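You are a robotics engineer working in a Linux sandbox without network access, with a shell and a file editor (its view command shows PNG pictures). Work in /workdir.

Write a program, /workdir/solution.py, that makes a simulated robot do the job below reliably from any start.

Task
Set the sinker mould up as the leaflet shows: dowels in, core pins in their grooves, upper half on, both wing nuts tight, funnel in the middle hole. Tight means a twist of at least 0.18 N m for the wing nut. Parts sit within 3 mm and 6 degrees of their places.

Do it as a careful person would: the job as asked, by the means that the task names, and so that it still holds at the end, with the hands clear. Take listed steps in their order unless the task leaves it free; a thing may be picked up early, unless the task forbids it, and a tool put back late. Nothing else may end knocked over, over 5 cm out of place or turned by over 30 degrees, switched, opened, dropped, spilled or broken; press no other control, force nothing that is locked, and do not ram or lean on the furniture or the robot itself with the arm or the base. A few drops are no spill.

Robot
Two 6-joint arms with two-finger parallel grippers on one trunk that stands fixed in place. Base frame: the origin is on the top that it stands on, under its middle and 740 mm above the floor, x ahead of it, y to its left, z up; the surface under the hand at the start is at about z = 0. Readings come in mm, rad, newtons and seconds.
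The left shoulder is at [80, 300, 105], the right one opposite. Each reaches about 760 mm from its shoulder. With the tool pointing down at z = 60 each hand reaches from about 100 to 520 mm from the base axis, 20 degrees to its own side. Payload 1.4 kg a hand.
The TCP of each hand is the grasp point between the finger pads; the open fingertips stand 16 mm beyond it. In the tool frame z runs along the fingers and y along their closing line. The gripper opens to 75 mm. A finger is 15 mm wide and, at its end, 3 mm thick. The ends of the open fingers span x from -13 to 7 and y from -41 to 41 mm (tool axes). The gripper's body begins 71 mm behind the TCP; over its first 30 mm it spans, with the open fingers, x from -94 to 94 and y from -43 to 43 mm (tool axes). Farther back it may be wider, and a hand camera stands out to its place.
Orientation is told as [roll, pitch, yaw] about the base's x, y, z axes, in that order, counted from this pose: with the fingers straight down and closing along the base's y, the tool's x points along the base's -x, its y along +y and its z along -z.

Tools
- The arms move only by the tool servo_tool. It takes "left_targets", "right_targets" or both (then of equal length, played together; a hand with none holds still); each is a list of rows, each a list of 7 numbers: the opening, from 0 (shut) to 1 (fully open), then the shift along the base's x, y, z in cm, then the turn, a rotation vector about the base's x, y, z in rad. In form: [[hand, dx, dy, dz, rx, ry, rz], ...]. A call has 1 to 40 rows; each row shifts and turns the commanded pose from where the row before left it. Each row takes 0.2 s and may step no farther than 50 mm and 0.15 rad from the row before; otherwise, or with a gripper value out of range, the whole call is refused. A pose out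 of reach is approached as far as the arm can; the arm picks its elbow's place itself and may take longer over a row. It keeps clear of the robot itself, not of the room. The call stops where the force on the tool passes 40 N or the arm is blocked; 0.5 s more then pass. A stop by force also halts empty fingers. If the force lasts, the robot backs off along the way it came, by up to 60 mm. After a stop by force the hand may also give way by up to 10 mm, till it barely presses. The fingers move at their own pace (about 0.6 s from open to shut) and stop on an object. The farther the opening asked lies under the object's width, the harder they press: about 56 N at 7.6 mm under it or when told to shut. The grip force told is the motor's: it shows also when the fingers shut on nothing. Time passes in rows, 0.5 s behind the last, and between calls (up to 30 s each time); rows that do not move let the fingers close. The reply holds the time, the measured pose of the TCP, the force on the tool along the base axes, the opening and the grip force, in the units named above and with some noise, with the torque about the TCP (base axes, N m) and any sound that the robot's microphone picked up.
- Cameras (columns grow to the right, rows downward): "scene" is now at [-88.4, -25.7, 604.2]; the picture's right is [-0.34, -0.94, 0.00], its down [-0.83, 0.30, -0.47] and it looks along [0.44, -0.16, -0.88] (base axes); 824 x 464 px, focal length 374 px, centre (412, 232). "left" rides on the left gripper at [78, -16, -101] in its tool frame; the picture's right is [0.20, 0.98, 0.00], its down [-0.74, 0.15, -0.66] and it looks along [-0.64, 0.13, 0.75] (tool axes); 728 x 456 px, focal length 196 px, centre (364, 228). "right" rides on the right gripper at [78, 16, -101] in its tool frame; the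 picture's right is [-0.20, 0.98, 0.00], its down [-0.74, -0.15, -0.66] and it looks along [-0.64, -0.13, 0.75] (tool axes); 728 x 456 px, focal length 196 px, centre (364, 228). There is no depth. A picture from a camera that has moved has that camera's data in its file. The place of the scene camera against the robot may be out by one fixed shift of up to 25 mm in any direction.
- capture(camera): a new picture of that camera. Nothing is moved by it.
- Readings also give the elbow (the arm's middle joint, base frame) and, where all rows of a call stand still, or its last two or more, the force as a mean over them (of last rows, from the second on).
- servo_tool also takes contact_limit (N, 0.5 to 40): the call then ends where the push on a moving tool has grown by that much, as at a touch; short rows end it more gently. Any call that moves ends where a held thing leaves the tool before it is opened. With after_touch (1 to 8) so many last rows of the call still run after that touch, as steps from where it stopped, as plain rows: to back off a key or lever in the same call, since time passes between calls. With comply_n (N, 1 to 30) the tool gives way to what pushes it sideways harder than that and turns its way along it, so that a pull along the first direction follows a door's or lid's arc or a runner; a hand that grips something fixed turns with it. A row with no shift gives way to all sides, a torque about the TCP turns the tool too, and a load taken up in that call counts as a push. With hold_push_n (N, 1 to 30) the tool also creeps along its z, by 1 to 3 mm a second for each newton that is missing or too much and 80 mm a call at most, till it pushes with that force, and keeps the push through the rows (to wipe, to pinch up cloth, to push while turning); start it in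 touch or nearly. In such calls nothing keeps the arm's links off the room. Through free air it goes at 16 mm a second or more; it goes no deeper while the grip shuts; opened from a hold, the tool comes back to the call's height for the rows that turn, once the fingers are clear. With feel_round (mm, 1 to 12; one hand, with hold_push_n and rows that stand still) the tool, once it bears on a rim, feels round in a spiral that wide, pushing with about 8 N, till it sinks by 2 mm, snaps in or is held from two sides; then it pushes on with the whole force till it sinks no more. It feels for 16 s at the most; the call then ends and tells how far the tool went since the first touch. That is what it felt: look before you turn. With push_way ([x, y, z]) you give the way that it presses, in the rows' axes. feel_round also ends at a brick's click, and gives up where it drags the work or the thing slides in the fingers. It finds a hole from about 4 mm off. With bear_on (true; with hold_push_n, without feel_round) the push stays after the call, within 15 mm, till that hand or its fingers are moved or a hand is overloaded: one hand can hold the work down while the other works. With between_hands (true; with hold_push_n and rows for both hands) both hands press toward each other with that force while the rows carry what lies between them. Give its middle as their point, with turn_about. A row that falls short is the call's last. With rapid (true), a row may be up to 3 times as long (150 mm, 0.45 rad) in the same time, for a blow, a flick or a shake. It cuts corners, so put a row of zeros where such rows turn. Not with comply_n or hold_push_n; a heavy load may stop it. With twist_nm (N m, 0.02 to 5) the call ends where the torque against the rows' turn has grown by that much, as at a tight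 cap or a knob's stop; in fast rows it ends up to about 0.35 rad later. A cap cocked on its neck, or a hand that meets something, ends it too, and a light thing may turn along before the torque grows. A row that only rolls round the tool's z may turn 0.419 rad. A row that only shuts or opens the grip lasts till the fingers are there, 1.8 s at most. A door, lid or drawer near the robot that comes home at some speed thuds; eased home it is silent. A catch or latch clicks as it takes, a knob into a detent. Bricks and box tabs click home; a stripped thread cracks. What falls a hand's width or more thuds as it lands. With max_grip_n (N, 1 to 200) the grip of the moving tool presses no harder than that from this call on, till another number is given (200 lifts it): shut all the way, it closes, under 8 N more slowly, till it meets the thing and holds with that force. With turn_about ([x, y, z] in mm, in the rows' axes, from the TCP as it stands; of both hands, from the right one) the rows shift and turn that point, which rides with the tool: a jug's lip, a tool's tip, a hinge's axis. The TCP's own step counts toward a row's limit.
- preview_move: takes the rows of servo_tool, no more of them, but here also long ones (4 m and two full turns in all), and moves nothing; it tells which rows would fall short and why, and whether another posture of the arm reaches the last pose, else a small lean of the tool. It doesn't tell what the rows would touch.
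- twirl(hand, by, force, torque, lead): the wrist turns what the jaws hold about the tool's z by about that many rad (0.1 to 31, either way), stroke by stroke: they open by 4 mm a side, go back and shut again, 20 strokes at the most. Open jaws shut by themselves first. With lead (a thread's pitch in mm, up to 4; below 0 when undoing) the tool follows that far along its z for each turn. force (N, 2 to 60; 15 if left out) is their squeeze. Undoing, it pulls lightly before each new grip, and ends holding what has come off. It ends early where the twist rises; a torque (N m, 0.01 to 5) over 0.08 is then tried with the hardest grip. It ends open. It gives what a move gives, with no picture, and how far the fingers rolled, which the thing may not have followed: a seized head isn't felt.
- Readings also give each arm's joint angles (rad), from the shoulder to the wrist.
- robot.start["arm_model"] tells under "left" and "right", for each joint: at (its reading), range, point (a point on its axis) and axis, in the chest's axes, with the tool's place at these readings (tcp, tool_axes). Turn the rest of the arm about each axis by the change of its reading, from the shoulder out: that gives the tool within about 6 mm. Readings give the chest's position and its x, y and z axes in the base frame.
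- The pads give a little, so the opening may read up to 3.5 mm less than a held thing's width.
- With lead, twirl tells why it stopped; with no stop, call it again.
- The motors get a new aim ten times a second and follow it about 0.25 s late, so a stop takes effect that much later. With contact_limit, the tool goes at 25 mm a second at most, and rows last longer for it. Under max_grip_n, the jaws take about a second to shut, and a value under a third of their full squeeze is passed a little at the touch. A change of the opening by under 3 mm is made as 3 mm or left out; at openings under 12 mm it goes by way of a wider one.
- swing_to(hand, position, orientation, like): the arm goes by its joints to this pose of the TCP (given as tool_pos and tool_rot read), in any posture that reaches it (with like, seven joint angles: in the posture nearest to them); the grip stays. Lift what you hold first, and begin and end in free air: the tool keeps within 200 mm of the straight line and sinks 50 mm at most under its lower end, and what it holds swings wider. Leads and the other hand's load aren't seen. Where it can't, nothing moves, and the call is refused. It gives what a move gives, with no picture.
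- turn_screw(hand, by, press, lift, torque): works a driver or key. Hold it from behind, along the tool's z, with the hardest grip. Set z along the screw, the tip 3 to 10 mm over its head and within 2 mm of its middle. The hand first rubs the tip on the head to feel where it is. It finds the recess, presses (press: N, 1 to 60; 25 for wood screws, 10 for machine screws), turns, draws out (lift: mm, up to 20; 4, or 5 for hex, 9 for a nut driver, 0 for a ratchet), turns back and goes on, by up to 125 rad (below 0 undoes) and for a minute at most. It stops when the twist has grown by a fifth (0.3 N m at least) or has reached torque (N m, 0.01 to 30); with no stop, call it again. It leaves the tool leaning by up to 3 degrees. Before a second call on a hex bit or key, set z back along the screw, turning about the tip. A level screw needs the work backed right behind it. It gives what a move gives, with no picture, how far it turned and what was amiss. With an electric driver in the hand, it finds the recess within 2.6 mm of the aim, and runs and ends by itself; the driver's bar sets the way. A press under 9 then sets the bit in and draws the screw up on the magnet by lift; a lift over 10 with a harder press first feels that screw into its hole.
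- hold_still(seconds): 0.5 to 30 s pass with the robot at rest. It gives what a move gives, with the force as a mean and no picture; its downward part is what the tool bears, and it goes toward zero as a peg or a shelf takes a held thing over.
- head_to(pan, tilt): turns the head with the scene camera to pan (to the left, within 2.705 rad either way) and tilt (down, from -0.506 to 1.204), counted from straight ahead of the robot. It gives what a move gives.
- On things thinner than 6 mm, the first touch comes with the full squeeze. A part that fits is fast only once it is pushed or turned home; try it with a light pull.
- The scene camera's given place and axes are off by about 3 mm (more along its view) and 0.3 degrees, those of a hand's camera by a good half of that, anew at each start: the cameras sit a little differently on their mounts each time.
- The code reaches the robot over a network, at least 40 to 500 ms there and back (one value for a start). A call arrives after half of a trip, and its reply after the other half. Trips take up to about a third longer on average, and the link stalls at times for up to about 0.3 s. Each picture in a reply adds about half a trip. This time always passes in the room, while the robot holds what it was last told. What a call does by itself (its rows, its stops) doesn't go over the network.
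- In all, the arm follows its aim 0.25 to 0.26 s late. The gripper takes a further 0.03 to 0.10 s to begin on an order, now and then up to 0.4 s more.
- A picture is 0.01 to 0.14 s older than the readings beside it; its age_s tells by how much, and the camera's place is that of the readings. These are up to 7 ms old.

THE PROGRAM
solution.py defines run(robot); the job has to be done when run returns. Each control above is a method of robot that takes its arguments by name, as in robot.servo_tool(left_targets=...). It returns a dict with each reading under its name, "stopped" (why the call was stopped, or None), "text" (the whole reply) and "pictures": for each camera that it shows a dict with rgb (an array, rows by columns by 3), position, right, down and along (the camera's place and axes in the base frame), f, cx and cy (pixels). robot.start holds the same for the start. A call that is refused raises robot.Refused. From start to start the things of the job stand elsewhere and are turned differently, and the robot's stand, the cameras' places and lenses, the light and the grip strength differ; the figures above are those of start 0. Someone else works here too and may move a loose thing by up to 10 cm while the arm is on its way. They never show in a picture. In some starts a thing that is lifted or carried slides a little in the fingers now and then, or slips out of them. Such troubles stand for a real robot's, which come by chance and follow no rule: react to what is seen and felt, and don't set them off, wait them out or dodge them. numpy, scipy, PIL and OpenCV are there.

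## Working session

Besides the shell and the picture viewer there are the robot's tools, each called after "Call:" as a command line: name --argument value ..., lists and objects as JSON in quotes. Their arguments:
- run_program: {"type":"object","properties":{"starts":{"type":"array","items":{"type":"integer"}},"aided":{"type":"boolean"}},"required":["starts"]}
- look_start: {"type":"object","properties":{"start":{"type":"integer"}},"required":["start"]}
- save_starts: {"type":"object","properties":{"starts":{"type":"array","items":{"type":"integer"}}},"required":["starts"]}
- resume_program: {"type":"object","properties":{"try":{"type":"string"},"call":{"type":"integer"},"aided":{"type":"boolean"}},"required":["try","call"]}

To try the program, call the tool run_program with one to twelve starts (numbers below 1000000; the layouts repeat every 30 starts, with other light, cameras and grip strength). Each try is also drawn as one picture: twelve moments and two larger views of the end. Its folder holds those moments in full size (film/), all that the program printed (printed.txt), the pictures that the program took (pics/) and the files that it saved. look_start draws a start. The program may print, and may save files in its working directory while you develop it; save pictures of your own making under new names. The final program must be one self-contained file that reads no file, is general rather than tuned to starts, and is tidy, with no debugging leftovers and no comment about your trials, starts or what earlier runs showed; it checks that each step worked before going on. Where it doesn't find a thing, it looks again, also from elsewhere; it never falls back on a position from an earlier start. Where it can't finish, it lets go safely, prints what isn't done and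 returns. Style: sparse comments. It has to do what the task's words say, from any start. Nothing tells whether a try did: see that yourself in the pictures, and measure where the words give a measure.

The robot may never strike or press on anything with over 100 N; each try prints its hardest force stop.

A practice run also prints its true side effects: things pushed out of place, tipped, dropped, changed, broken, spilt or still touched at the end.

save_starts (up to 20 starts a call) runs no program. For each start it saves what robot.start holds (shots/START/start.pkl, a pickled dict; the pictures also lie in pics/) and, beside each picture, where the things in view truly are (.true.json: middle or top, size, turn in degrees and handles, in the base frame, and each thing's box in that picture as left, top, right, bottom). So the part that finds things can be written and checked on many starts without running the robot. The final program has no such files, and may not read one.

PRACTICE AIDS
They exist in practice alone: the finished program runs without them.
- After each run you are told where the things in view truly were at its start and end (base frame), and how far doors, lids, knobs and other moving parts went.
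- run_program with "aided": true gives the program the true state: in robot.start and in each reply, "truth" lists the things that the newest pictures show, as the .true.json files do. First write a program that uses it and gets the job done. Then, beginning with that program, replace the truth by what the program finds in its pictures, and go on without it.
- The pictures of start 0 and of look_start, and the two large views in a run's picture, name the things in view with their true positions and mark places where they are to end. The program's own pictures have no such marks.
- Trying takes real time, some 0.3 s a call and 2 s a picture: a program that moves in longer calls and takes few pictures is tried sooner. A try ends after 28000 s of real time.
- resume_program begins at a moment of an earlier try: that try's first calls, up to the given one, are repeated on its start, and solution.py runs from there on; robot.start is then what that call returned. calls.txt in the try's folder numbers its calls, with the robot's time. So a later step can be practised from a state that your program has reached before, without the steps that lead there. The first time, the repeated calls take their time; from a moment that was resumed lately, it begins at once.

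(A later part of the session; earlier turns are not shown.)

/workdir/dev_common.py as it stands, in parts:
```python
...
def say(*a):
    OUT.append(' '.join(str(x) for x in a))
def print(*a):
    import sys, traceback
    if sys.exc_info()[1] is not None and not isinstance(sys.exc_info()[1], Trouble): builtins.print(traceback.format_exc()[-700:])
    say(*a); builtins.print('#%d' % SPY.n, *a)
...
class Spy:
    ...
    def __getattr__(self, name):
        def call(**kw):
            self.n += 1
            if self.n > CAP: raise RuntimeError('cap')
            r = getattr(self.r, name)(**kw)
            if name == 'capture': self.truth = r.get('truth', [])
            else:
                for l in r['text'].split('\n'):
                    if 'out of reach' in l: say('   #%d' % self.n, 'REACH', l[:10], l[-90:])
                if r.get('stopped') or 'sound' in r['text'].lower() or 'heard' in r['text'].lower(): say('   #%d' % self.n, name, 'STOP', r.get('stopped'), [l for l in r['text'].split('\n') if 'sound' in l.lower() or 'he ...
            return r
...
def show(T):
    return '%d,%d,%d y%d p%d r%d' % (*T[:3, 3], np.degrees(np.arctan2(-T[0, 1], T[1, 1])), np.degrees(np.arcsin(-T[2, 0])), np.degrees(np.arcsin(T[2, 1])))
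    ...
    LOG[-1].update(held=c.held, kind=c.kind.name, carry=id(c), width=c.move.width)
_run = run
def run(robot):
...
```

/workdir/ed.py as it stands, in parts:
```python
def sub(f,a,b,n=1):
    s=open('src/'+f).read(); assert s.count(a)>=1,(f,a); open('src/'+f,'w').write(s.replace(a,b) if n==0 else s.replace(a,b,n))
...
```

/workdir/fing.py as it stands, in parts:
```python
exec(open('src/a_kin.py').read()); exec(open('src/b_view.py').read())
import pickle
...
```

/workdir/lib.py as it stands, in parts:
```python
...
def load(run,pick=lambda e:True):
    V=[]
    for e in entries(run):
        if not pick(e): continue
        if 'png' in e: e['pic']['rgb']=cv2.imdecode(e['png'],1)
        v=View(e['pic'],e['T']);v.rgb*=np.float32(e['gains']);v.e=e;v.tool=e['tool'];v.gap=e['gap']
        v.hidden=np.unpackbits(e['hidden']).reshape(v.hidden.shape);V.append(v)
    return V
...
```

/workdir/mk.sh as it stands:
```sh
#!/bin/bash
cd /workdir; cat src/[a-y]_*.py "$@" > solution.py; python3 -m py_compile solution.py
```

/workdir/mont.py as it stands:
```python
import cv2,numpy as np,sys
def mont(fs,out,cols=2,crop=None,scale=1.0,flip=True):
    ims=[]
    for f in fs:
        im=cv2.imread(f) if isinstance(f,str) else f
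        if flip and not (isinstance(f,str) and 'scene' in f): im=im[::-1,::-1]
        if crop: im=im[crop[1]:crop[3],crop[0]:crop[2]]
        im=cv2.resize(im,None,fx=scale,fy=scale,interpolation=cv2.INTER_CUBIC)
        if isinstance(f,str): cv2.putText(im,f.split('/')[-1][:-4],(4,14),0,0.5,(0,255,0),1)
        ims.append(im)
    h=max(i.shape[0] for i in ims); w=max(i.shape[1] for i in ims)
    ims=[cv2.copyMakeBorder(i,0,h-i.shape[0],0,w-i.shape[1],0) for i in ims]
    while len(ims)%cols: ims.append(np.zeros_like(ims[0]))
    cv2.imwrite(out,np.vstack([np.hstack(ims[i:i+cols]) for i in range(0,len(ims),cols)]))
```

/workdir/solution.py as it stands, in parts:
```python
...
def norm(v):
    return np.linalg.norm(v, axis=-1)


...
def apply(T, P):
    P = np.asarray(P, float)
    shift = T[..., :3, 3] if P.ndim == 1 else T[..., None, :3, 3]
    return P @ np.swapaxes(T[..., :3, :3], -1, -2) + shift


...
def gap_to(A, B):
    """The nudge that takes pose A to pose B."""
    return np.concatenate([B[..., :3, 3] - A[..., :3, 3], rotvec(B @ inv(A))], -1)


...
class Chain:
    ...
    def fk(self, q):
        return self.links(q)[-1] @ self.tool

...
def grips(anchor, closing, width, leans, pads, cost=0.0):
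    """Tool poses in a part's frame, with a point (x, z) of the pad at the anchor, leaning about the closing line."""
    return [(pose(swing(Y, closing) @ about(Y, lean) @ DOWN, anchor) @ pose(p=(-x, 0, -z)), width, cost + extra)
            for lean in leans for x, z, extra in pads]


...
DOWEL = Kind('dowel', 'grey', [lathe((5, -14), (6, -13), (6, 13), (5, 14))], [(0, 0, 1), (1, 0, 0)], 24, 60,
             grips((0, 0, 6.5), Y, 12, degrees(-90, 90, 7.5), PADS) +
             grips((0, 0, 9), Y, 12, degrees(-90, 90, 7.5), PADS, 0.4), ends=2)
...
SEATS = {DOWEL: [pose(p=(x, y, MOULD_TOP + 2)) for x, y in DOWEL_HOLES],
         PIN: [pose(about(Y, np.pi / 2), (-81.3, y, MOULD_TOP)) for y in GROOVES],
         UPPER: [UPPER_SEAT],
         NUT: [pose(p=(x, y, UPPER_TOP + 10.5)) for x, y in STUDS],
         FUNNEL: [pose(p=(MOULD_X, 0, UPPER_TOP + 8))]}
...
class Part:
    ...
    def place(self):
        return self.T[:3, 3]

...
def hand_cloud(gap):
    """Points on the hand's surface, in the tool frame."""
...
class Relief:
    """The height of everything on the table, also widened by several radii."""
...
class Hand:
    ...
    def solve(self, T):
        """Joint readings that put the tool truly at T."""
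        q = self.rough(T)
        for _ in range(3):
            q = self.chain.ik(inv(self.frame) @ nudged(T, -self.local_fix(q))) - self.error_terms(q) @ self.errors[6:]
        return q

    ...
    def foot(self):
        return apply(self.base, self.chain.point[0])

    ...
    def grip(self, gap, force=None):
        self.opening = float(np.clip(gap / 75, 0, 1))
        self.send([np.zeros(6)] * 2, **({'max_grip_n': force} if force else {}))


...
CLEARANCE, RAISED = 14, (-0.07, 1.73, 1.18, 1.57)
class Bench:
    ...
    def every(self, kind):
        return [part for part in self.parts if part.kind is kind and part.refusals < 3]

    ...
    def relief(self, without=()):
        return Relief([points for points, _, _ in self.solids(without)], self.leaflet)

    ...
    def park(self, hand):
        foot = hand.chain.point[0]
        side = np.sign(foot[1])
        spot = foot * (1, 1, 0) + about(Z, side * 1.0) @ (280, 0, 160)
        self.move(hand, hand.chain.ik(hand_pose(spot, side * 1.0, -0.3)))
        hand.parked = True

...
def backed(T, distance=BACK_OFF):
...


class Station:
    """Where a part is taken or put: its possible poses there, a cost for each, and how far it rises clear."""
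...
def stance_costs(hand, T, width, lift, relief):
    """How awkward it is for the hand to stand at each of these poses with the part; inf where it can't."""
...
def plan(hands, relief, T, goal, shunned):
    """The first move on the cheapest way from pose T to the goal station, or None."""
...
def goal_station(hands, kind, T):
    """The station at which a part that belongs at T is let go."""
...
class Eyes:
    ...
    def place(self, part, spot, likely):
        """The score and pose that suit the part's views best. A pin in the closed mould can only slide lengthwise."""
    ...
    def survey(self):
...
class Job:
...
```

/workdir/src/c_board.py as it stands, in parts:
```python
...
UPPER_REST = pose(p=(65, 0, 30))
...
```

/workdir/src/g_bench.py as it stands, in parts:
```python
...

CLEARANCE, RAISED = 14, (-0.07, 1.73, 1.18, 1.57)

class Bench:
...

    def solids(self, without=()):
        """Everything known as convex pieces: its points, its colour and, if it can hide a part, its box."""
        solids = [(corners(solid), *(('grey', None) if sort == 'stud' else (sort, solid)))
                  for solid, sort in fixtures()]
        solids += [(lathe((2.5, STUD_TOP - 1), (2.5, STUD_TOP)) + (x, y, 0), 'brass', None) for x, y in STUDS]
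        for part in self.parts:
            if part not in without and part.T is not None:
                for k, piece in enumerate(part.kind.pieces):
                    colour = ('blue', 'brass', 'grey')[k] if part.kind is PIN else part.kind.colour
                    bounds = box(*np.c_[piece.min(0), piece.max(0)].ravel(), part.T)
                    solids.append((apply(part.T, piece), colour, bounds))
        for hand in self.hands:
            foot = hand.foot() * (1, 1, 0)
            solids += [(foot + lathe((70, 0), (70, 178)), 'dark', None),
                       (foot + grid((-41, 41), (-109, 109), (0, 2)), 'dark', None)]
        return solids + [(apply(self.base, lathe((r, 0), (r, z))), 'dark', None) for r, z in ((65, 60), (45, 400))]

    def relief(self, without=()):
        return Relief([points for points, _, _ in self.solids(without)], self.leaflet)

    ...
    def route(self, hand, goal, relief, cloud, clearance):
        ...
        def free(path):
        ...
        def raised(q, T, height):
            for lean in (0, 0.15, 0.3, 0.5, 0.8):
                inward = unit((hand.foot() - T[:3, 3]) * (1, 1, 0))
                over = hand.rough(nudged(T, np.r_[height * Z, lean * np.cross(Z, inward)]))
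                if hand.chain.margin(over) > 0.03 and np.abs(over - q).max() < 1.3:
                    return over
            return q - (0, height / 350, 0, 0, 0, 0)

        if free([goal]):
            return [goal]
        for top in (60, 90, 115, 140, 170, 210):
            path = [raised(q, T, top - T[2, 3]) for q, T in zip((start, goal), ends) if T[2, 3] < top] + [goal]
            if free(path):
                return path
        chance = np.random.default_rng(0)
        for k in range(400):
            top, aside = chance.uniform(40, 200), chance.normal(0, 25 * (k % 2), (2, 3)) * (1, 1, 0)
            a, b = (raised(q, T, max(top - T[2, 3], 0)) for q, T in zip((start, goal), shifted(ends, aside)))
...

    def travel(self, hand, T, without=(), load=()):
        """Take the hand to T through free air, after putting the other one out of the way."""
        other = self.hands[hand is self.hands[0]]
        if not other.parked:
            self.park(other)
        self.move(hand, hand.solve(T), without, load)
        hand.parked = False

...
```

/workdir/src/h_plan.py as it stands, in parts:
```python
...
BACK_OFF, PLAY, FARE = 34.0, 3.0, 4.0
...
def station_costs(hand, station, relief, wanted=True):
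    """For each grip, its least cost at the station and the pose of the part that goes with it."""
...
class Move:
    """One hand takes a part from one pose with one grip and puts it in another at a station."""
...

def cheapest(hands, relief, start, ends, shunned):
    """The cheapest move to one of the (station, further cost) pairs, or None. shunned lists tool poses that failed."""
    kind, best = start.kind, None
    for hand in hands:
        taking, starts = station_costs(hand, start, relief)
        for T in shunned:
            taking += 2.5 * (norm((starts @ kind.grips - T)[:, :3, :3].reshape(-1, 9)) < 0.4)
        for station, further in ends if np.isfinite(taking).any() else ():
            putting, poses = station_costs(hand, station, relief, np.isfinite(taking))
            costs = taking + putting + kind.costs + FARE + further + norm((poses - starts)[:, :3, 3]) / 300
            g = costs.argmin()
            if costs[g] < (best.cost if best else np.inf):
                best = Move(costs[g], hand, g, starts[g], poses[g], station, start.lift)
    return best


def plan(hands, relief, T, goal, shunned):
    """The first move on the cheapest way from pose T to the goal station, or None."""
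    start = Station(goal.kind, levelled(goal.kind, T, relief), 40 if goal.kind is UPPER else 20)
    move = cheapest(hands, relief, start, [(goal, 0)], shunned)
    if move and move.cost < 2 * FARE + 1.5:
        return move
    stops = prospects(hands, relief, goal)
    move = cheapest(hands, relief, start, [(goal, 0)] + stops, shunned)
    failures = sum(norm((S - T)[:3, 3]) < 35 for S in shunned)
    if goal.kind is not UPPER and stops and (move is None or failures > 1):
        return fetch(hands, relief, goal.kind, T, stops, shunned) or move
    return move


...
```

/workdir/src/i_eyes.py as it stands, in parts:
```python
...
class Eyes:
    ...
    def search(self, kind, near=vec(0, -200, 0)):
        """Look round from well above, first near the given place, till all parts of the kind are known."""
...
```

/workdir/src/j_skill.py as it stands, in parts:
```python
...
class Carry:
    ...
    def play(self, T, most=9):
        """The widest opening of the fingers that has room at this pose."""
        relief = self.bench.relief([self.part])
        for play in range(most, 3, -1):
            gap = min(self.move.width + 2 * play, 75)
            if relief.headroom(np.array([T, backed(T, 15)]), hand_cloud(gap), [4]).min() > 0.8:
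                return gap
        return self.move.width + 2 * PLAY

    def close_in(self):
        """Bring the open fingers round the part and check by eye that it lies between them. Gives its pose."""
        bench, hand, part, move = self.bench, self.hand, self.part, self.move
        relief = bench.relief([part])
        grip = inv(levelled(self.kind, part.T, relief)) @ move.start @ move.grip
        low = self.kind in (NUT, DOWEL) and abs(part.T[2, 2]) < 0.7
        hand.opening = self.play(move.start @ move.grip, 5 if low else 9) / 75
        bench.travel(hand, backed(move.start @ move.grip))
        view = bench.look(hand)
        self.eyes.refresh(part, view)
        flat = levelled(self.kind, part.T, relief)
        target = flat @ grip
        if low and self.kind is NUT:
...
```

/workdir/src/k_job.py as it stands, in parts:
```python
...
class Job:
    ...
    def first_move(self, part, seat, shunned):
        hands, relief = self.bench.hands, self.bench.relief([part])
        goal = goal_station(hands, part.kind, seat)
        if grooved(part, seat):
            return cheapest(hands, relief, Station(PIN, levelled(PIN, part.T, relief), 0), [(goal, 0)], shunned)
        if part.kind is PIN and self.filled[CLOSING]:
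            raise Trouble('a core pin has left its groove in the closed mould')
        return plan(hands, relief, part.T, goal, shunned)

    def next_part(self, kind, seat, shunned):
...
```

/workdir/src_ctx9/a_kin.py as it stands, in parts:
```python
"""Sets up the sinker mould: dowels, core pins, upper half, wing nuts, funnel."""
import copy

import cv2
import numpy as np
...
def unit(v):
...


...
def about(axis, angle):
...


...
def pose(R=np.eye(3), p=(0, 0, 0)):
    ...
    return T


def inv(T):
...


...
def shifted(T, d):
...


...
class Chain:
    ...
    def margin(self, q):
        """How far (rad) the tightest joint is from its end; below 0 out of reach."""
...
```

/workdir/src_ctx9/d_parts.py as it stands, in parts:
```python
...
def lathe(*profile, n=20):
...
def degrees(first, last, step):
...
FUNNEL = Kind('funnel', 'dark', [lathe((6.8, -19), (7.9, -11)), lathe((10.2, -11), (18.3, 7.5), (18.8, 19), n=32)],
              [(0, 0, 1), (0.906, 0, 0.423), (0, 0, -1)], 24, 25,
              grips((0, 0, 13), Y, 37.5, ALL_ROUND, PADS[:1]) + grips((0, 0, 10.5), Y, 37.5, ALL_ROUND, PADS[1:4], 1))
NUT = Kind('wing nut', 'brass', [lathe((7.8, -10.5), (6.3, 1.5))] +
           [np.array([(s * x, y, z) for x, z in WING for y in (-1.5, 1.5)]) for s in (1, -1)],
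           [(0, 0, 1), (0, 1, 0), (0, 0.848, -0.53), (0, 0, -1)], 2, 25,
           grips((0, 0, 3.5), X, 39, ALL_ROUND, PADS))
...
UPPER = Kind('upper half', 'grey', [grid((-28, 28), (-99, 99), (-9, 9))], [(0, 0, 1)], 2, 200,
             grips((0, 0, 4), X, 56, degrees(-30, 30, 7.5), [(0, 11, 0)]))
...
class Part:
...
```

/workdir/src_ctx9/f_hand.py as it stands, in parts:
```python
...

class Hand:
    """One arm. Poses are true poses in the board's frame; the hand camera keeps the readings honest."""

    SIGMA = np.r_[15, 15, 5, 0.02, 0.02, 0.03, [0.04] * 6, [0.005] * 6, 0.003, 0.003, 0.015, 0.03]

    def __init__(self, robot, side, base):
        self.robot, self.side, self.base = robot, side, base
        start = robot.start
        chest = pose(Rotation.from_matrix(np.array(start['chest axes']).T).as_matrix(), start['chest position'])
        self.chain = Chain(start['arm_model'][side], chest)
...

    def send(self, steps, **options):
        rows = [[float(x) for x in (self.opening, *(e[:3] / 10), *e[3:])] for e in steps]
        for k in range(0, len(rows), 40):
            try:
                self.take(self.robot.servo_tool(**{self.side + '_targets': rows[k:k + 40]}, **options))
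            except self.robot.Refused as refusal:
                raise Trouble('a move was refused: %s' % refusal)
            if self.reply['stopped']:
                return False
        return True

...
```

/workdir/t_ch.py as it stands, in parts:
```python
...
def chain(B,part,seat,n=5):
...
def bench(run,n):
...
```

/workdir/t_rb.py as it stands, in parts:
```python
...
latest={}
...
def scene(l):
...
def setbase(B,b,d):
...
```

```bash
cd /workdir && grep -l preview_move dev_*.py; cat > dev_exp13.py <<'E'

def rows_for(hand, path):
    steps=[]; last=hand.chain.fk(path[0])
    for q in path[1:]:
        T=hand.chain.fk(q); e=gap_to(last,T); last=T
        steps.append([float(x) for x in (hand.opening,*(e[:3]/10),*e[3:])])
    return steps
def _run(robot):
    job=Job(robot); B=job.bench; job.eyes.survey()
    say('base',B.base[:3,3])
    p=min(B.every(DOWEL),key=lambda p:p.place[0]); relief=B.relief([p])
    m=plan(B.hands,relief,p.T,goal_station(B.hands,DOWEL,SEATS[DOWEL][1]),())
    say('PLAN',m.cost,m.hand.side,show(m.start@m.grip))
    st=Station(DOWEL,p.T,20); out=[]
    for hand in B.hands:
        T=(st.poses[None]@DOWEL.grips[:,None]).reshape(-1,4,4)
        c=stance_costs(hand,T,12,20,relief)
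        ks=np.argsort(c)[:np.isfinite(c).sum()]
        say(hand.side,len(ks))
        seen=[]
        for k in ks:
            if any(norm((T[k]-S)[:3,:3].ravel())<0.1 for S in seen): continue
            seen.append(T[k])
            if len(seen)>14: break
            a,b=hand.solve(backed(T[k])),hand.solve(T[k])
            path=[hand.q,*np.linspace(hand.q,np.r_[a[0],RAISED,a[5]],5)[1:],*np.linspace(np.r_[a[0],RAISED,a[5]],a,5)[1:],(a+b)/2,b]
            t0=robot.hold_still(seconds=.5)['t'] if len(seen)==1 else 0
            r=robot.r.preview_move(**{hand.side+'_targets':rows_for(hand,path)})
            if len(seen)==1: say(list(r.keys()),r.get('t'),t0)
            say('%.1f'%c[k],show(T[k]),b.round(2),'::',r['text'][:420].replace('\n',' / '))
E
./mk.sh dev_common.py && sed -i 's/^_run = run$//' solution.py && cat dev_exp13.py >> solution.py && python3 -m py_compile solution.py
```

```text
dev_exp12.py
```

Call:
run_program --starts '[348]' --aided true

```text
start 348: the program ran to its end; ended at 95 s after 51 calls; force stops 0; side effects: none; picture: runs/048_start348/film.png
truly, at the start (base frame, mm): core pin middle [217.0, 160.0, 28.0], turned -90.0 degrees; core pin middle [217.0, 110.0, 28.0], turned -90.0 degrees; core pin middle [332.0, 160.0, 28.0], turned -90.0 degrees; core pin middle [332.0, 110.0, 28.0], turned -90.0 degrees; steel dowel middle [127.0, -229.0, 14.0], turned 23.0 degrees; steel dowel middle [388.0, -312.0, 28.0], turned 65.0 degrees; upper mould half middle [355.0, -50.0, 30.0], turned -90.0 degrees; pouring funnel middle [433.0, -213.0, 33.0], turned -136.0 degrees; wing nut middle [244.0, -363.0, 8.0], turned 154.0 degrees; wing nut middle [121.0, -172.0, 8.0], turned -174.0 degrees; casting board middle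 [290.0, -50.0, 14.0], turned -90.0 degrees; mould leaflet middle [577.0, -53.0, 133.0], turned -90.0 degrees; sinker mould middle [216.0, -50.0, 49.0], turned -90.0 degrees
truly, at the end (base frame, mm): core pin middle [217.0, 160.0, 28.0], turned -90.0 degrees; core pin middle [217.0, 110.0, 28.0], turned -90.0 degrees; core pin middle [332.0, 160.0, 28.0], turned -90.0 degrees; core pin middle [332.0, 110.0, 28.0], turned -90.0 degrees; steel dowel middle [127.0, -229.0, 14.0], turned 23.0 degrees; steel dowel middle [388.0, -312.0, 28.0], turned 65.0 degrees; upper mould half middle [355.0, -50.0, 30.0], turned -90.0 degrees; pouring funnel middle [433.0, -213.0, 33.0], turned -136.0 degrees; wing nut middle [244.0, -363.0, 8.0], turned 154.0 degrees; wing nut middle [121.0, -172.0, 8.0], turned -174.0 degrees; casting board middle [290.0, -50.0, 14.0], turned -90.0 degrees; sinker mould middle [216.0, -50.0, 49.0], turned -90.0 degrees; mould leaflet middle [577.0, -53.0, 133.0], turned -90.0 degrees
```

```bash
cd /workdir && cp final_v2.py solution.py; d=$(ls -d runs/*_start348 | tail -1); grep -v "examine\|JUMP" $d/notes.txt | sed 's/  */ /g' | cut -c1-420
```

```text
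base [-290.33 49.74 -0. ]
PLAN 41.94789990233607 right -166,-175,39 y-8 p-30 r-10
right 0
left 0
RSS 431 CPU 28
```

```bash
cd /workdir && cat dev_exp12.py | head -40; cat > dev_exp13.py <<'E'

def rows_for(hand, path):
    steps=[]; last=hand.chain.fk(path[0])
    for q in path[1:]:
        T=hand.chain.fk(q); e=gap_to(last,T); last=T
        steps.append([float(x) for x in (hand.opening,*(e[:3]/10),*e[3:])])
    return steps
def _run(robot):
    job=Job(robot); B=job.bench; job.eyes.survey()
    p=min(B.every(DOWEL),key=lambda p:p.place[0])
    solids=[s for s,c,_ in B.solids([p]) if not (c=='dark' and abs(s[:,2].max()-178)<1)]
    relief=Relief(solids,B.leaflet)
    st=Station(DOWEL,p.T,20); out=[]
    for hand in B.hands[::-1]:
        other=B.hands[hand is B.hands[0]]; B.park(other); B.park(hand); hand.opening=24/75; hand.grip(24)
        T=(st.poses[None]@DOWEL.grips[:,None]).reshape(-1,4,4)
        c=stance_costs(hand,T,12,20,relief)
        ks=np.argsort(c)[:np.isfinite(c).sum()]
        say(hand.side,len(ks))
        seen=[]
        for k in ks:
            if any(norm((T[k]-S)[:3,:3].ravel())<0.1 for S in seen): continue
            seen.append(T[k])
            a,b=hand.solve(backed(T[k])),hand.solve(T[k])
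            mid=np.r_[a[0],RAISED,a[5]]
            path=[hand.q,*np.linspace(hand.q,mid,3)[1:],*np.linspace(mid,a,4)[1:],(a+b)/2,b]
            r=robot.r.preview_move(**{hand.side+'_targets':rows_for(hand,path)})
            P=apply(T[k],hand_cloud(24)); d=norm((P-B.hands[0].foot())[:,:2]); 
            out.append((hand.side,c[k],T[k],b,r['text'],B.hands[0].foot()))
            if len(seen)==1: say(list(r.keys()),r.get('t'))
    pickle.dump(out,open('prev.pkl','wb'))
E
./mk.sh dev_common.py && sed -i 's/^_run = run$//' solution.py && cat dev_exp13.py >> solution.py && python3 -m py_compile solution.py
```

```text
def run(robot):
    r = robot.hold_still(seconds=0.5)
    R = Rotation.from_euler('xyz', r['right_tool_rot']).as_matrix() @ DOWN
    print(r['right_tool_pos'], r['right_joint angles'])
    rows = [[0.65, *map(float, R[:, 2] * 0.8), 0, 0, 0]] * 3
    print(robot.preview_move(right_targets=rows)['text'][:400])
    r = robot.servo_tool(right_targets=rows)
    print(r['right_tool_pos'], r['right_joint angles'], r['right_contact_force'], r['text'][:300])
```

Call:
run_program --starts '[348]' --aided true

```text
start 348: the program ran to its end; ended at 115 s after 240 calls; force stops 0; side effects: none; picture: runs/049_start348/film.png
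truly, at the start (base frame, mm): core pin middle [217.0, 160.0, 28.0], turned -90.0 degrees; core pin middle [217.0, 110.0, 28.0], turned -90.0 degrees; core pin middle [332.0, 160.0, 28.0], turned -90.0 degrees; core pin middle [332.0, 110.0, 28.0], turned -90.0 degrees; steel dowel middle [127.0, -229.0, 14.0], turned 23.0 degrees; steel dowel middle [388.0, -312.0, 28.0], turned 65.0 degrees; upper mould half middle [355.0, -50.0, 30.0], turned -90.0 degrees; pouring funnel middle [433.0, -213.0, 33.0], turned -136.0 degrees; wing nut middle [244.0, -363.0, 8.0], turned 154.0 degrees; wing nut middle [121.0, -172.0, 8.0], turned -174.0 degrees; casting board middle [290.0, -50.0, 14.0], turned -90.0 degrees; mould leaflet middle [577.0, -53.0, 133.0], turned -90.0 degrees; sinker mould middle [216.0, -50.0, 49.0], turned -90.0 degrees
truly, at the end (base frame, mm): core pin middle [217.0, 160.0, 28.0], turned -90.0 degrees; core pin middle [217.0, 110.0, 28.0], turned -90.0 degrees; core pin middle [332.0, 160.0, 28.0], turned -90.0 degrees; core pin middle [332.0, 110.0, 28.0], turned -90.0 degrees; steel dowel middle [127.0, -229.0, 14.0], turned 23.0 degrees; steel dowel middle [388.0, -312.0, 28.0], turned 65.0 degrees; upper mould half middle [355.0, -50.0, 30.0], turned -90.0 degrees; pouring funnel middle [433.0, -213.0, 33.0], turned -136.0 degrees; wing nut middle [244.0, -363.0, 8.0], turned 154.0 degrees; wing nut middle [121.0, -172.0, 8.0], turned -174.0 degrees
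```

```bash
cd /workdir && cp final_v2.py solution.py; d=$(ls -d runs/*_start348 | tail -1); echo $d; grep -v "examine\|JUMP" $d/notes.txt | sed 's/  */ /g' | cut -c1-420; python3 - $d <<'E'
import pickle,sys,collections,re
o=pickle.load(open(sys.argv[1]+'/prev.pkl','rb'))
print(len(o)); c=collections.OrderedDict()
for s,cost,T,q,t,f in o: c.setdefault(re.sub(r'[-\d.]+','#',t),[]).append(t)
for k,v in list(c.items())[:7]: print(len(v),v[0][:600].replace('\n',' / '))
E
```

```text
runs/049_start348
left 294
['stopped', 'text', 'left hand would fall short', 'truth', 'pictures'] None
right 1496
['stopped', 'text', 'right hand would fall short', 'truth', 'pictures'] None
RSS 361 CPU 21
183
2 left hand would fall short: row 7 (row 7: the arm would meet the other arm; short by 20.0 mm and 0.0 rad; no clear posture reaches the last pose from here; it does with the tool turned by [-0.052, 0.227, -0.105] rad about the base axes)
2 left hand would fall short: row 6, 7 (row 6: the arm would meet the other arm; short by 14.0 mm and 0.0 rad; no clear posture reaches the last pose from here; it does with the tool turned by [0.0, 0.244, -0.105] rad about the base axes)
6 left hand would fall short: row 3, 4, 5, 6, 7 (row 3: the arm would meet the robot's body; short by 9.0 mm and 0.017 rad; no clear posture reaches the last pose from here)
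3 left hand would fall short: row 5, 6, 7 (row 5: the arm would meet the robot's body; short by 9.0 mm and 0.017 rad; no clear posture reaches the last pose from here)
4 left hand would fall short: row 6, 7 (row 6: the arm would meet the robot's body; short by 3.0 mm and 0.0 rad; no clear posture reaches the last pose from here; it does with the tool turned by [-0.052, 0.209, -0.14] rad about the base axes)
2 left hand would fall short: row 5, 6, 7 (row 5: the arm would meet the other arm; short by 5.0 mm and 0.0 rad; no clear posture reaches the last pose from here)
15 every row is in reach
```

```bash
cd /workdir && cat > t_pv.py <<'E'
exec(open('lib.py').read())
import re
def show(T): return '%d,%d,%d y%d p%d r%d' % (*T[:3, 3], np.degrees(np.arctan2(-T[0, 1], T[1, 1])), np.degrees(np.arcsin(-T[2, 0])), np.degrees(np.arcsin(T[2, 1])))
o=pickle.load(open('runs/049_start348/prev.pkl','rb'))
rows=[]
for s,c,T,q,t,f in o:
    P=apply(T,hand_cloud(24)); d=norm((P-f)[:,:2])
    prof=[int(d[(P[:,2]>a)&(P[:,2]<=b)].min()) if ((P[:,2]>a)&(P[:,2]<=b)).any() else 0 for a,b in ((0,60),(60,100),(100,140),(140,180),(180,260))]
    ok='every row' in t
    m=re.search(r'row (\d+): the arm would meet (the [\w\' ]+?);',t)
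    rows.append((s,ok,c,show(T),prof,q.round(2),m.groups() if m else t[:40] if not ok else ''))
for r in rows:
    if r[1]: print(r[0][0],'OK %.1f'%r[2],*r[3:6])
print()
for r in sorted([r for r in rows if not r[1]],key=lambda r:-min(x for x in r[4][:4] if x))[:22]: print(r[0][0],'NO %.1f'%r[2],*r[3:])
E
python3 t_pv.py
```

```text
l OK 1.4 -162,-175,33 y-104 p30 r0 [78, 62, 39, 46, 84] [ 1.41  0.76  1.15  0.73  1.36 -0.38]
l OK 1.6 -163,-173,33 y-89 p37 r0 [79, 68, 40, 49, 102] [ 1.43  0.62  1.45  0.41  1.49 -0.12]
l OK 1.8 -161,-173,33 y-104 p37 r0 [81, 71, 53, 62, 109] [ 1.39  0.65  1.4   0.47  1.31 -0.36]
l OK 2.2 -163,-172,32 y-89 p45 r0 [81, 76, 63, 55, 121] [ 1.43  0.54  1.66  0.15  1.47 -0.11]
r OK 5.0 -163,-179,30 y15 p0 r0 [80, 71, 21, 21, 59] [ 0.68 -0.54  2.59  1.05  1.55  0.39]
r OK 5.0 -159,-179,34 y0 p-7 r0 [81, 69, 45, 41, 76] [ 0.51 -0.41  2.54  1.1   1.48  0.47]
r OK 5.0 -162,-178,29 y15 p-7 r0 [83, 81, 21, 22, 84] [ 0.63 -0.38  2.54  1.07  1.5   0.33]
r OK 5.1 -162,-179,30 y-14 p-14 r0 [76, 60, 61, 56, 85] [ 0.33 -0.33  2.55  1.1   1.41  0.54]
r OK 5.1 -158,-179,33 y0 p-14 r0 [83, 78, 76, 41, 100] [ 0.45 -0.26  2.49  1.11  1.44  0.4 ]
r OK 5.2 -158,-180,31 y-14 p-22 r0 [81, 71, 77, 56, 109] [ 0.26 -0.17  2.5   1.13  1.36  0.45]
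r OK 5.2 -158,-179,31 y0 p-22 r0 [82, 86, 88, 47, 124] [ 0.4  -0.11  2.45  1.13  1.4   0.34]
r OK 5.3 -161,-180,31 y-29 p-22 r0 [74, 54, 59, 65, 91] [ 0.12 -0.25  2.56  1.13  1.32  0.57]
r OK 5.4 -162,-178,33 y15 p-14 r0 [82, 88, 65, 28, 108] [ 0.58 -0.24  2.48  1.11  1.47  0.28]
r OK 5.5 -159,-181,33 y-29 p-29 r0 [78, 61, 68, 66, 66] [ 0.05 -0.1   2.52  1.15  1.28  0.48]
r OK 5.5 -159,-180,33 y-14 p-29 r0 [79, 77, 85, 59, 63] [ 0.22 -0.03  2.46  1.16  1.32  0.39]

l NO 2.4 -165,-172,30 y-74 p52 r0 [80, 78, 63, 56, 142] [ 1.49  0.49  1.82 -0.1   1.72  0.11] ('6', "the robot's body")
r NO 8.2 -164,-176,31 y120 p-22 r0 [75, 56, 61, 64, 94] [ 1.55 -0.21  2.52  1.13  1.75 -0.55] ('5', "the robot's body")
r NO 5.0 -163,-179,33 y105 p-7 r0 [75, 54, 54, 54, 65] [ 1.27 -0.45  2.56  1.1   1.62 -0.59] ('5', "the robot's body")
r NO 5.1 -163,-178,32 y105 p-15 r0 [78, 62, 61, 54, 86] [ 1.35 -0.3   2.52  1.11  1.67 -0.51] ('5', "the robot's body")
r NO 5.2 -164,-174,31 y105 p-22 r0 [81, 73, 79, 54, 112] [ 1.41 -0.14  2.47  1.13  1.71 -0.43] ('5', "the robot's body")
r NO 5.0 -162,-179,29 y-14 p-7 r0 [74, 53, 55, 56, 65] [ 0.41 -0.47  2.59  1.09  1.47  0.64] ('7', "the robot's body")
r NO 5.1 -163,-178,32 y120 p-15 r0 [75, 50, 52, 65, 74] [ 1.47 -0.36  2.56  1.11  1.7  -0.64] ('5', "the robot's body")
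r NO 13.8 -165,-176,29 y135 p-30 r0 [72, 49, 53, 68, 70] [ 1.77 -0.14  2.55  1.13  1.84 -0.56] ('2', "the robot's body")
r NO 5.1 -162,-179,30 y-29 p-14 r0 [72, 48, 50, 66, 72] [ 0.2  -0.4   2.59  1.11  1.38  0.68] ('7', "the robot's body")
r NO 5.5 -160,-181,33 y-44 p-29 r0 [73, 47, 51, 68, 71] [-0.12 -0.2   2.59  1.15  1.24  0.57] ('6', "the robot's body")
l NO 1.9 -165,-169,29 y-74 p45 r0 [81, 75, 54, 46, 119] [1.48 0.53 1.67 0.14 1.7  0.12] ('6', "the robot's body")
l NO 5.2 -166,-173,30 y-59 p52 r0 [80, 75, 51, 46, 124] [1.55 0.52 1.75 0.   1.97 0.32] ('4', "the robot's body")
r NO 5.0 -161,-179,32 y-14 p0 r0 [72, 47, 46, 56, 51] [ 0.52 -0.6   2.61  1.1   1.55  0.75] ('6', "the robot's body")
r NO 5.0 -162,-181,34 y105 p0 r0 [73, 45, 45, 54, 49] [ 1.17 -0.6   2.59  1.1   1.54 -0.7 ] ('6', "the robot's body")
r NO 5.3 -165,-177,31 y135 p-22 r0 [71, 45, 47, 68, 77] [ 1.7  -0.3   2.58  1.13  1.79 -0.66] ('2', "the robot's body")
l NO 1.8 -161,-175,33 y-119 p29 r0 [81, 67, 44, 55, 87] [ 1.39  0.82  1.05  0.84  1.24 -0.64] ('7', "the robot's body")
r NO 5.0 -163,-179,32 y120 p-7 r0 [71, 44, 44, 65, 59] [ 1.37 -0.51  2.59  1.11  1.63 -0.75] ('5', "the robot's body")
r NO 5.3 -163,-176,34 y90 p-22 r0 [80, 86, 86, 44, 49] [ 1.26 -0.1   2.43  1.15  1.67 -0.33] ('5', "the robot's body")
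r NO 5.0 -163,-179,30 y-29 p-7 r0 [71, 43, 43, 66, 57] [ 0.32 -0.54  2.62  1.12  1.45  0.81] ('6', "the robot's body")
r NO 5.3 -161,-180,34 y-44 p-22 r0 [72, 43, 45, 68, 75] [-0.03 -0.35  2.61  1.15  1.29  0.68] ('6', "the robot's body")
l NO 1.3 -168,-173,31 y-44 p30 r0 [74, 44, 42, 46, 40] [1.52 0.81 1.05 0.86 1.91 0.65] ('3', "the robot's body")
r NO 5.2 -164,-178,30 y135 p-15 r0 [71, 42, 42, 68, 61] [ 1.6  -0.44  2.61  1.12  1.73 -0.78] ('5', "the robot's body")
```

```bash
cd /workdir && cp -r src src_v2 && python3 - <<'E'
from ed import *
sub('a_kin.py',"import copy\n","import copy\nimport itertools\n")
sub('f_hand.py','''    def send(self, steps, **options):
        rows = [[float(x) for x in (self.opening, *(e[:3] / 10), *e[3:])] for e in steps]
''','''    def clears(self, path, opening):
        """Whether the arm keeps clear of the robot itself on its way through these joint readings."""
        poses = self.chain.fk(np.vstack([self.q] + [np.linspace(a, b, 7)[1:] for a, b in zip([self.q] + path, path)]))
        rows = as_rows(gap_to(poses[:-1], poses[1:]), opening)
        try:
            return 'fall short' not in self.robot.preview_move(**{self.side + '_targets': rows})['text']
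        except self.robot.Refused:
            return False

    def send(self, steps, **options):
        rows = as_rows(steps, self.opening)
''')
sub('f_hand.py','''class Hand:
''','''def as_rows(steps, opening):
    return [[float(x) for x in (opening, *(e[:3] / 10), *e[3:])] for e in steps]


def to_column(hands, T):
    """The level way from a pose to the nearer arm's column."""
    return min(((hand.foot() - T[:3, 3]) * (1, 1, 0) for hand in hands), key=norm)


def cramped(hands, T):
    return norm(to_column(hands, T)) < 200


class Hand:
''')
sub('g_bench.py',"    def solids(self, without=()):","    def solids(self, without=(), column=70):")
sub('g_bench.py',"lathe((70, 0), (70, 178))","lathe((column, 0), (column, 178))")
sub('g_bench.py','''    def relief(self, without=()):
        return Relief([points for points, _, _ in self.solids(without)], self.leaflet)''','''    def relief(self, without=(), column=70):
        return Relief([points for points, _, _ in self.solids(without, column)], self.leaflet)''')
sub('g_bench.py',"CLEARANCE, RAISED = 14, (-0.07, 1.73, 1.18, 1.57)","CLEARANCE, BARE_COLUMN, RAISED = 14, 42, (-0.07, 1.73, 1.18, 1.57)")
between('g_bench.py',"        if free([goal]):\n","    def travel(",'''        def paths():
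            yield [goal]
            for top in (60, 90, 115, 140, 170, 210):
                yield [raised(q, T, top - T[2, 3]) for q, T in zip((start, goal), ends) if T[2, 3] < top] + [goal]
            chance = np.random.default_rng(0)
            for k in range(400):
                top, aside = chance.uniform(40, 200), chance.normal(0, 25 * (k % 2), (2, 3)) * (1, 1, 0)
                beside = shifted(backed(ends, 50 * (k % 3 == 0)), aside)
                a, b = (raised(q, T, max(top - T[2, 3], 0)) for q, T in zip((start, goal), beside))
                between = a + (b - a) * chance.uniform(0, 1, 6) + chance.normal((0, -0.3, 0, 0, 0, 0), 0.25)
                if hand.chain.margin(between) > 0.05:
                    yield [a, between, b, goal]

        found = filter(free, paths())
        first = next(found, None)
        if first and any(cramped(self.hands, T) for T in ends):
            tries = itertools.chain([first], itertools.islice(found, 15))
            return next((path for path in tries if hand.clears(path, hand.opening)), first)
        return first

''')
between('h_plan.py',"def cheapest(","def plan(",'''def allowed(hands, move, T):
    """Whether the robot lets the hand come to a pose next to a column, and a little nearer."""
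    hand, nearer = move.hand, shifted(T, 3 * unit(to_column(hands, T)))
    path = [hand.solve(S) for S in (backed(T), T, nearer, shifted(T, move.lift * Z))]
    return hand.clears([np.r_[path[0][0], RAISED, path[0][5]]] + path, min((move.width + 10) / 75, 1))


def cheapest(hands, relief, start, ends, shunned):
    """The cheapest move to one of the (station, further cost) pairs, or None. shunned lists tool poses that failed."""
    kind, moves, barred = start.kind, [], []
    for hand in hands:
        taking, starts = station_costs(hand, start, relief)
        for T in shunned:
            taking += 2.5 * (norm((starts @ kind.grips - T)[:, :3, :3].reshape(-1, 9)) < 0.4)
        least, best = np.full(len(taking), np.inf), {}
        for station, further in ends if np.isfinite(taking).any() else ():
            putting, poses = station_costs(hand, station, relief, np.isfinite(taking))
            costs = taking + putting + kind.costs + FARE + further + norm((poses - starts)[:, :3, 3]) / 300
            best.update({g: (poses[g], station) for g in np.flatnonzero(costs < least)})
            least = np.minimum(least, costs)
        moves += [Move(least[g], hand, g, starts[g], *end, start.lift) for g, end in best.items()]
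    for move in sorted(moves, key=lambda move: move.cost):
        T = move.start @ move.grip
        if not any(hand is move.hand and norm((S - T)[:3, :3].ravel()) < 0.1 for hand, S in barred):
            if not cramped(hands, move.start) or allowed(hands, move, T):
                return move
            barred.append((move.hand, T))
    return None


''')
sub('k_job.py',"        return plan(hands, relief, part.T, goal, shunned)\n",'''        if not cramped(hands, part.T):
            return plan(hands, relief, part.T, goal, shunned)
        for hand in hands:
            if not hand.parked:
                self.bench.park(hand)
        move = plan(hands, relief, part.T, goal, shunned)
        if move and move.cost < 20:
            return move
        closer = plan(hands, self.bench.relief([part], BARE_COLUMN), part.T, goal, shunned)
        return closer if closer and (move is None or closer.cost + 2 < move.cost) else move
''')
sub('j_skill.py','''        relief = self.bench.relief([self.part])
        for play in''','''        relief = self.bench.relief([self.part], BARE_COLUMN)
        for play in''')
sub('j_skill.py',"        relief = bench.relief([part])\n        grip = inv(","        relief = bench.relief([part], BARE_COLUMN)\n        grip = inv(")
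s=open('dev_common.py').read()
s=s.replace("            if name == 'capture': self.truth","            if name == 'preview_move':\n                self.n += 0\n                if 'fall short' in r['text']: say('   #%d' % self.n, 'PREVIEW', r['text'][:4], r['text'].split('short: ')[1][:75])\n            elif name == 'capture': self.truth")
open('dev_common.py','w').write(s)
E
cat > t_18.py <<'E'
exec(open('t_rb.py').read().rsplit('if __name__',1)[0])
Hand.clears=lambda s,p,o:True
latest[18]='049_start348'
def both(B,p,seat):
    o=[]
    for col in (70,42):
        t0=time.time(); m=plan(B.hands,B.relief([p],col),p.T,goal_station(B.hands,p.kind,seat),())
        o.append('NONE' if m is None else '%.1f %s%s %s > %s (%ds)'%(m.cost,m.hand.side[0],m.width,show(m.start@m.grip),m.end[:2,3].round(),time.time()-t0))
    return ' || '.join(o)
if sys.argv[1]=='0':
    B,b=scene(18); B.parts=[p for p in B.parts if p.kind in (NUT,FUNNEL)]+[Part(UPPER,UPPER_REST)]
    for T in (pose(p=(-163,-179,14)),shifted(pose(about(Z,1.0))@DOWEL.rests[1],(-174,-195,0)),shifted(pose(about(Z,-.56))@DOWEL.rests[1],(-174,-195,0))):
        p=Part(DOWEL,T); B.parts.append(p)
        for d in [(0,0),(3,9),(-3,-9)]:
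            setbase(B,b,d); print(d,both(B,p,SEATS[DOWEL][1]),flush=True)
        B.parts.pop()
else:
    for l in (1,3,17,18,20):
        B,b=scene(l); setbase(B,b,(0,0))
        for p in B.every(NUT):
            if cramped(B.hands,p.T): print(l,both(B,p,SEATS[NUT][1]),flush=True)
E
(OMP_NUM_THREADS=1 python3 t_18.py 0 > o0.txt 2>&1 & OMP_NUM_THREADS=1 python3 t_18.py 1 > o1.txt 2>&1; wait); cat o0.txt o1.txt
```

```text
(0, 0) NONE || 13.4 l12 -163,-172,31 y-90 p45 r0 > [10. 40.] (7s)
(3, 9) NONE || 14.4 l12 -163,-169,29 y-90 p45 r0 > [10. 40.] (8s)
(-3, -9) 22.5 r14.0 -159,-181,39 y113 p-29 r10 > [  70. -250.] (10s) || 12.4 r12 -163,-176,30 y105 p-7 r0 > [-76.  68.] (9s)
(0, 0) NONE || 29.8 r14.0 -165,-181,24 y90 p0 r12 > [10. 40.] (8s)
(3, 9) NONE || 34.8 r14.0 -165,-181,24 y90 p0 r12 > [10. 40.] (9s)
(-3, -9) NONE || 24.1 l22.0 -173,-180,20 y-68 p45 r-8 > [ 70. 240.] (8s)
(0, 0) NONE || 30.8 r18.0 -177,-180,23 y101 p-14 r11 > [-80. 150.] (9s)
(3, 9) NONE || 35.7 r18.0 -177,-180,23 y101 p-14 r11 > [-80. 150.] (9s)
(-3, -9) NONE || 23.4 l22.0 -176,-180,20 y-83 p45 r-8 > [ 70. 240.] (10s)
1 25.1 l16.0 -168,-183,24 y-33 p14 r-11 > [100. 110.] (4s) || 22.4 l12.0 -177,-183,17 y-180 p0 r12 > [130. 340.] (4s)
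3 22.2 l32.0 -161,-264,22 y-143 p30 r10 > [-40. 340.] (4s) || 21.1 l26.0 -154,-260,30 y-83 p30 r10 > [ 70. 100.] (4s)
17 21.7 l32.0 -148,-271,26 y-104 p30 r0 > [-30. 340.] (3s) || 20.8 l32.0 -148,-273,27 y-104 p30 r0 > [-30. 340.] (3s)
18 21.0 r12.0 -182,-113,23 y119 p0 r12 > [ 130. -340.] (5s) || 21.6 l16.0 -173,-124,29 y-30 p29 r0 > [ 50. 240.] (3s)
18 12.8 r39 -43,-307,17 y63 p-22 r0 > [  50. -240.] (3s) || 12.8 r39 -43,-307,17 y63 p-22 r0 > [  50. -240.] (3s)
```

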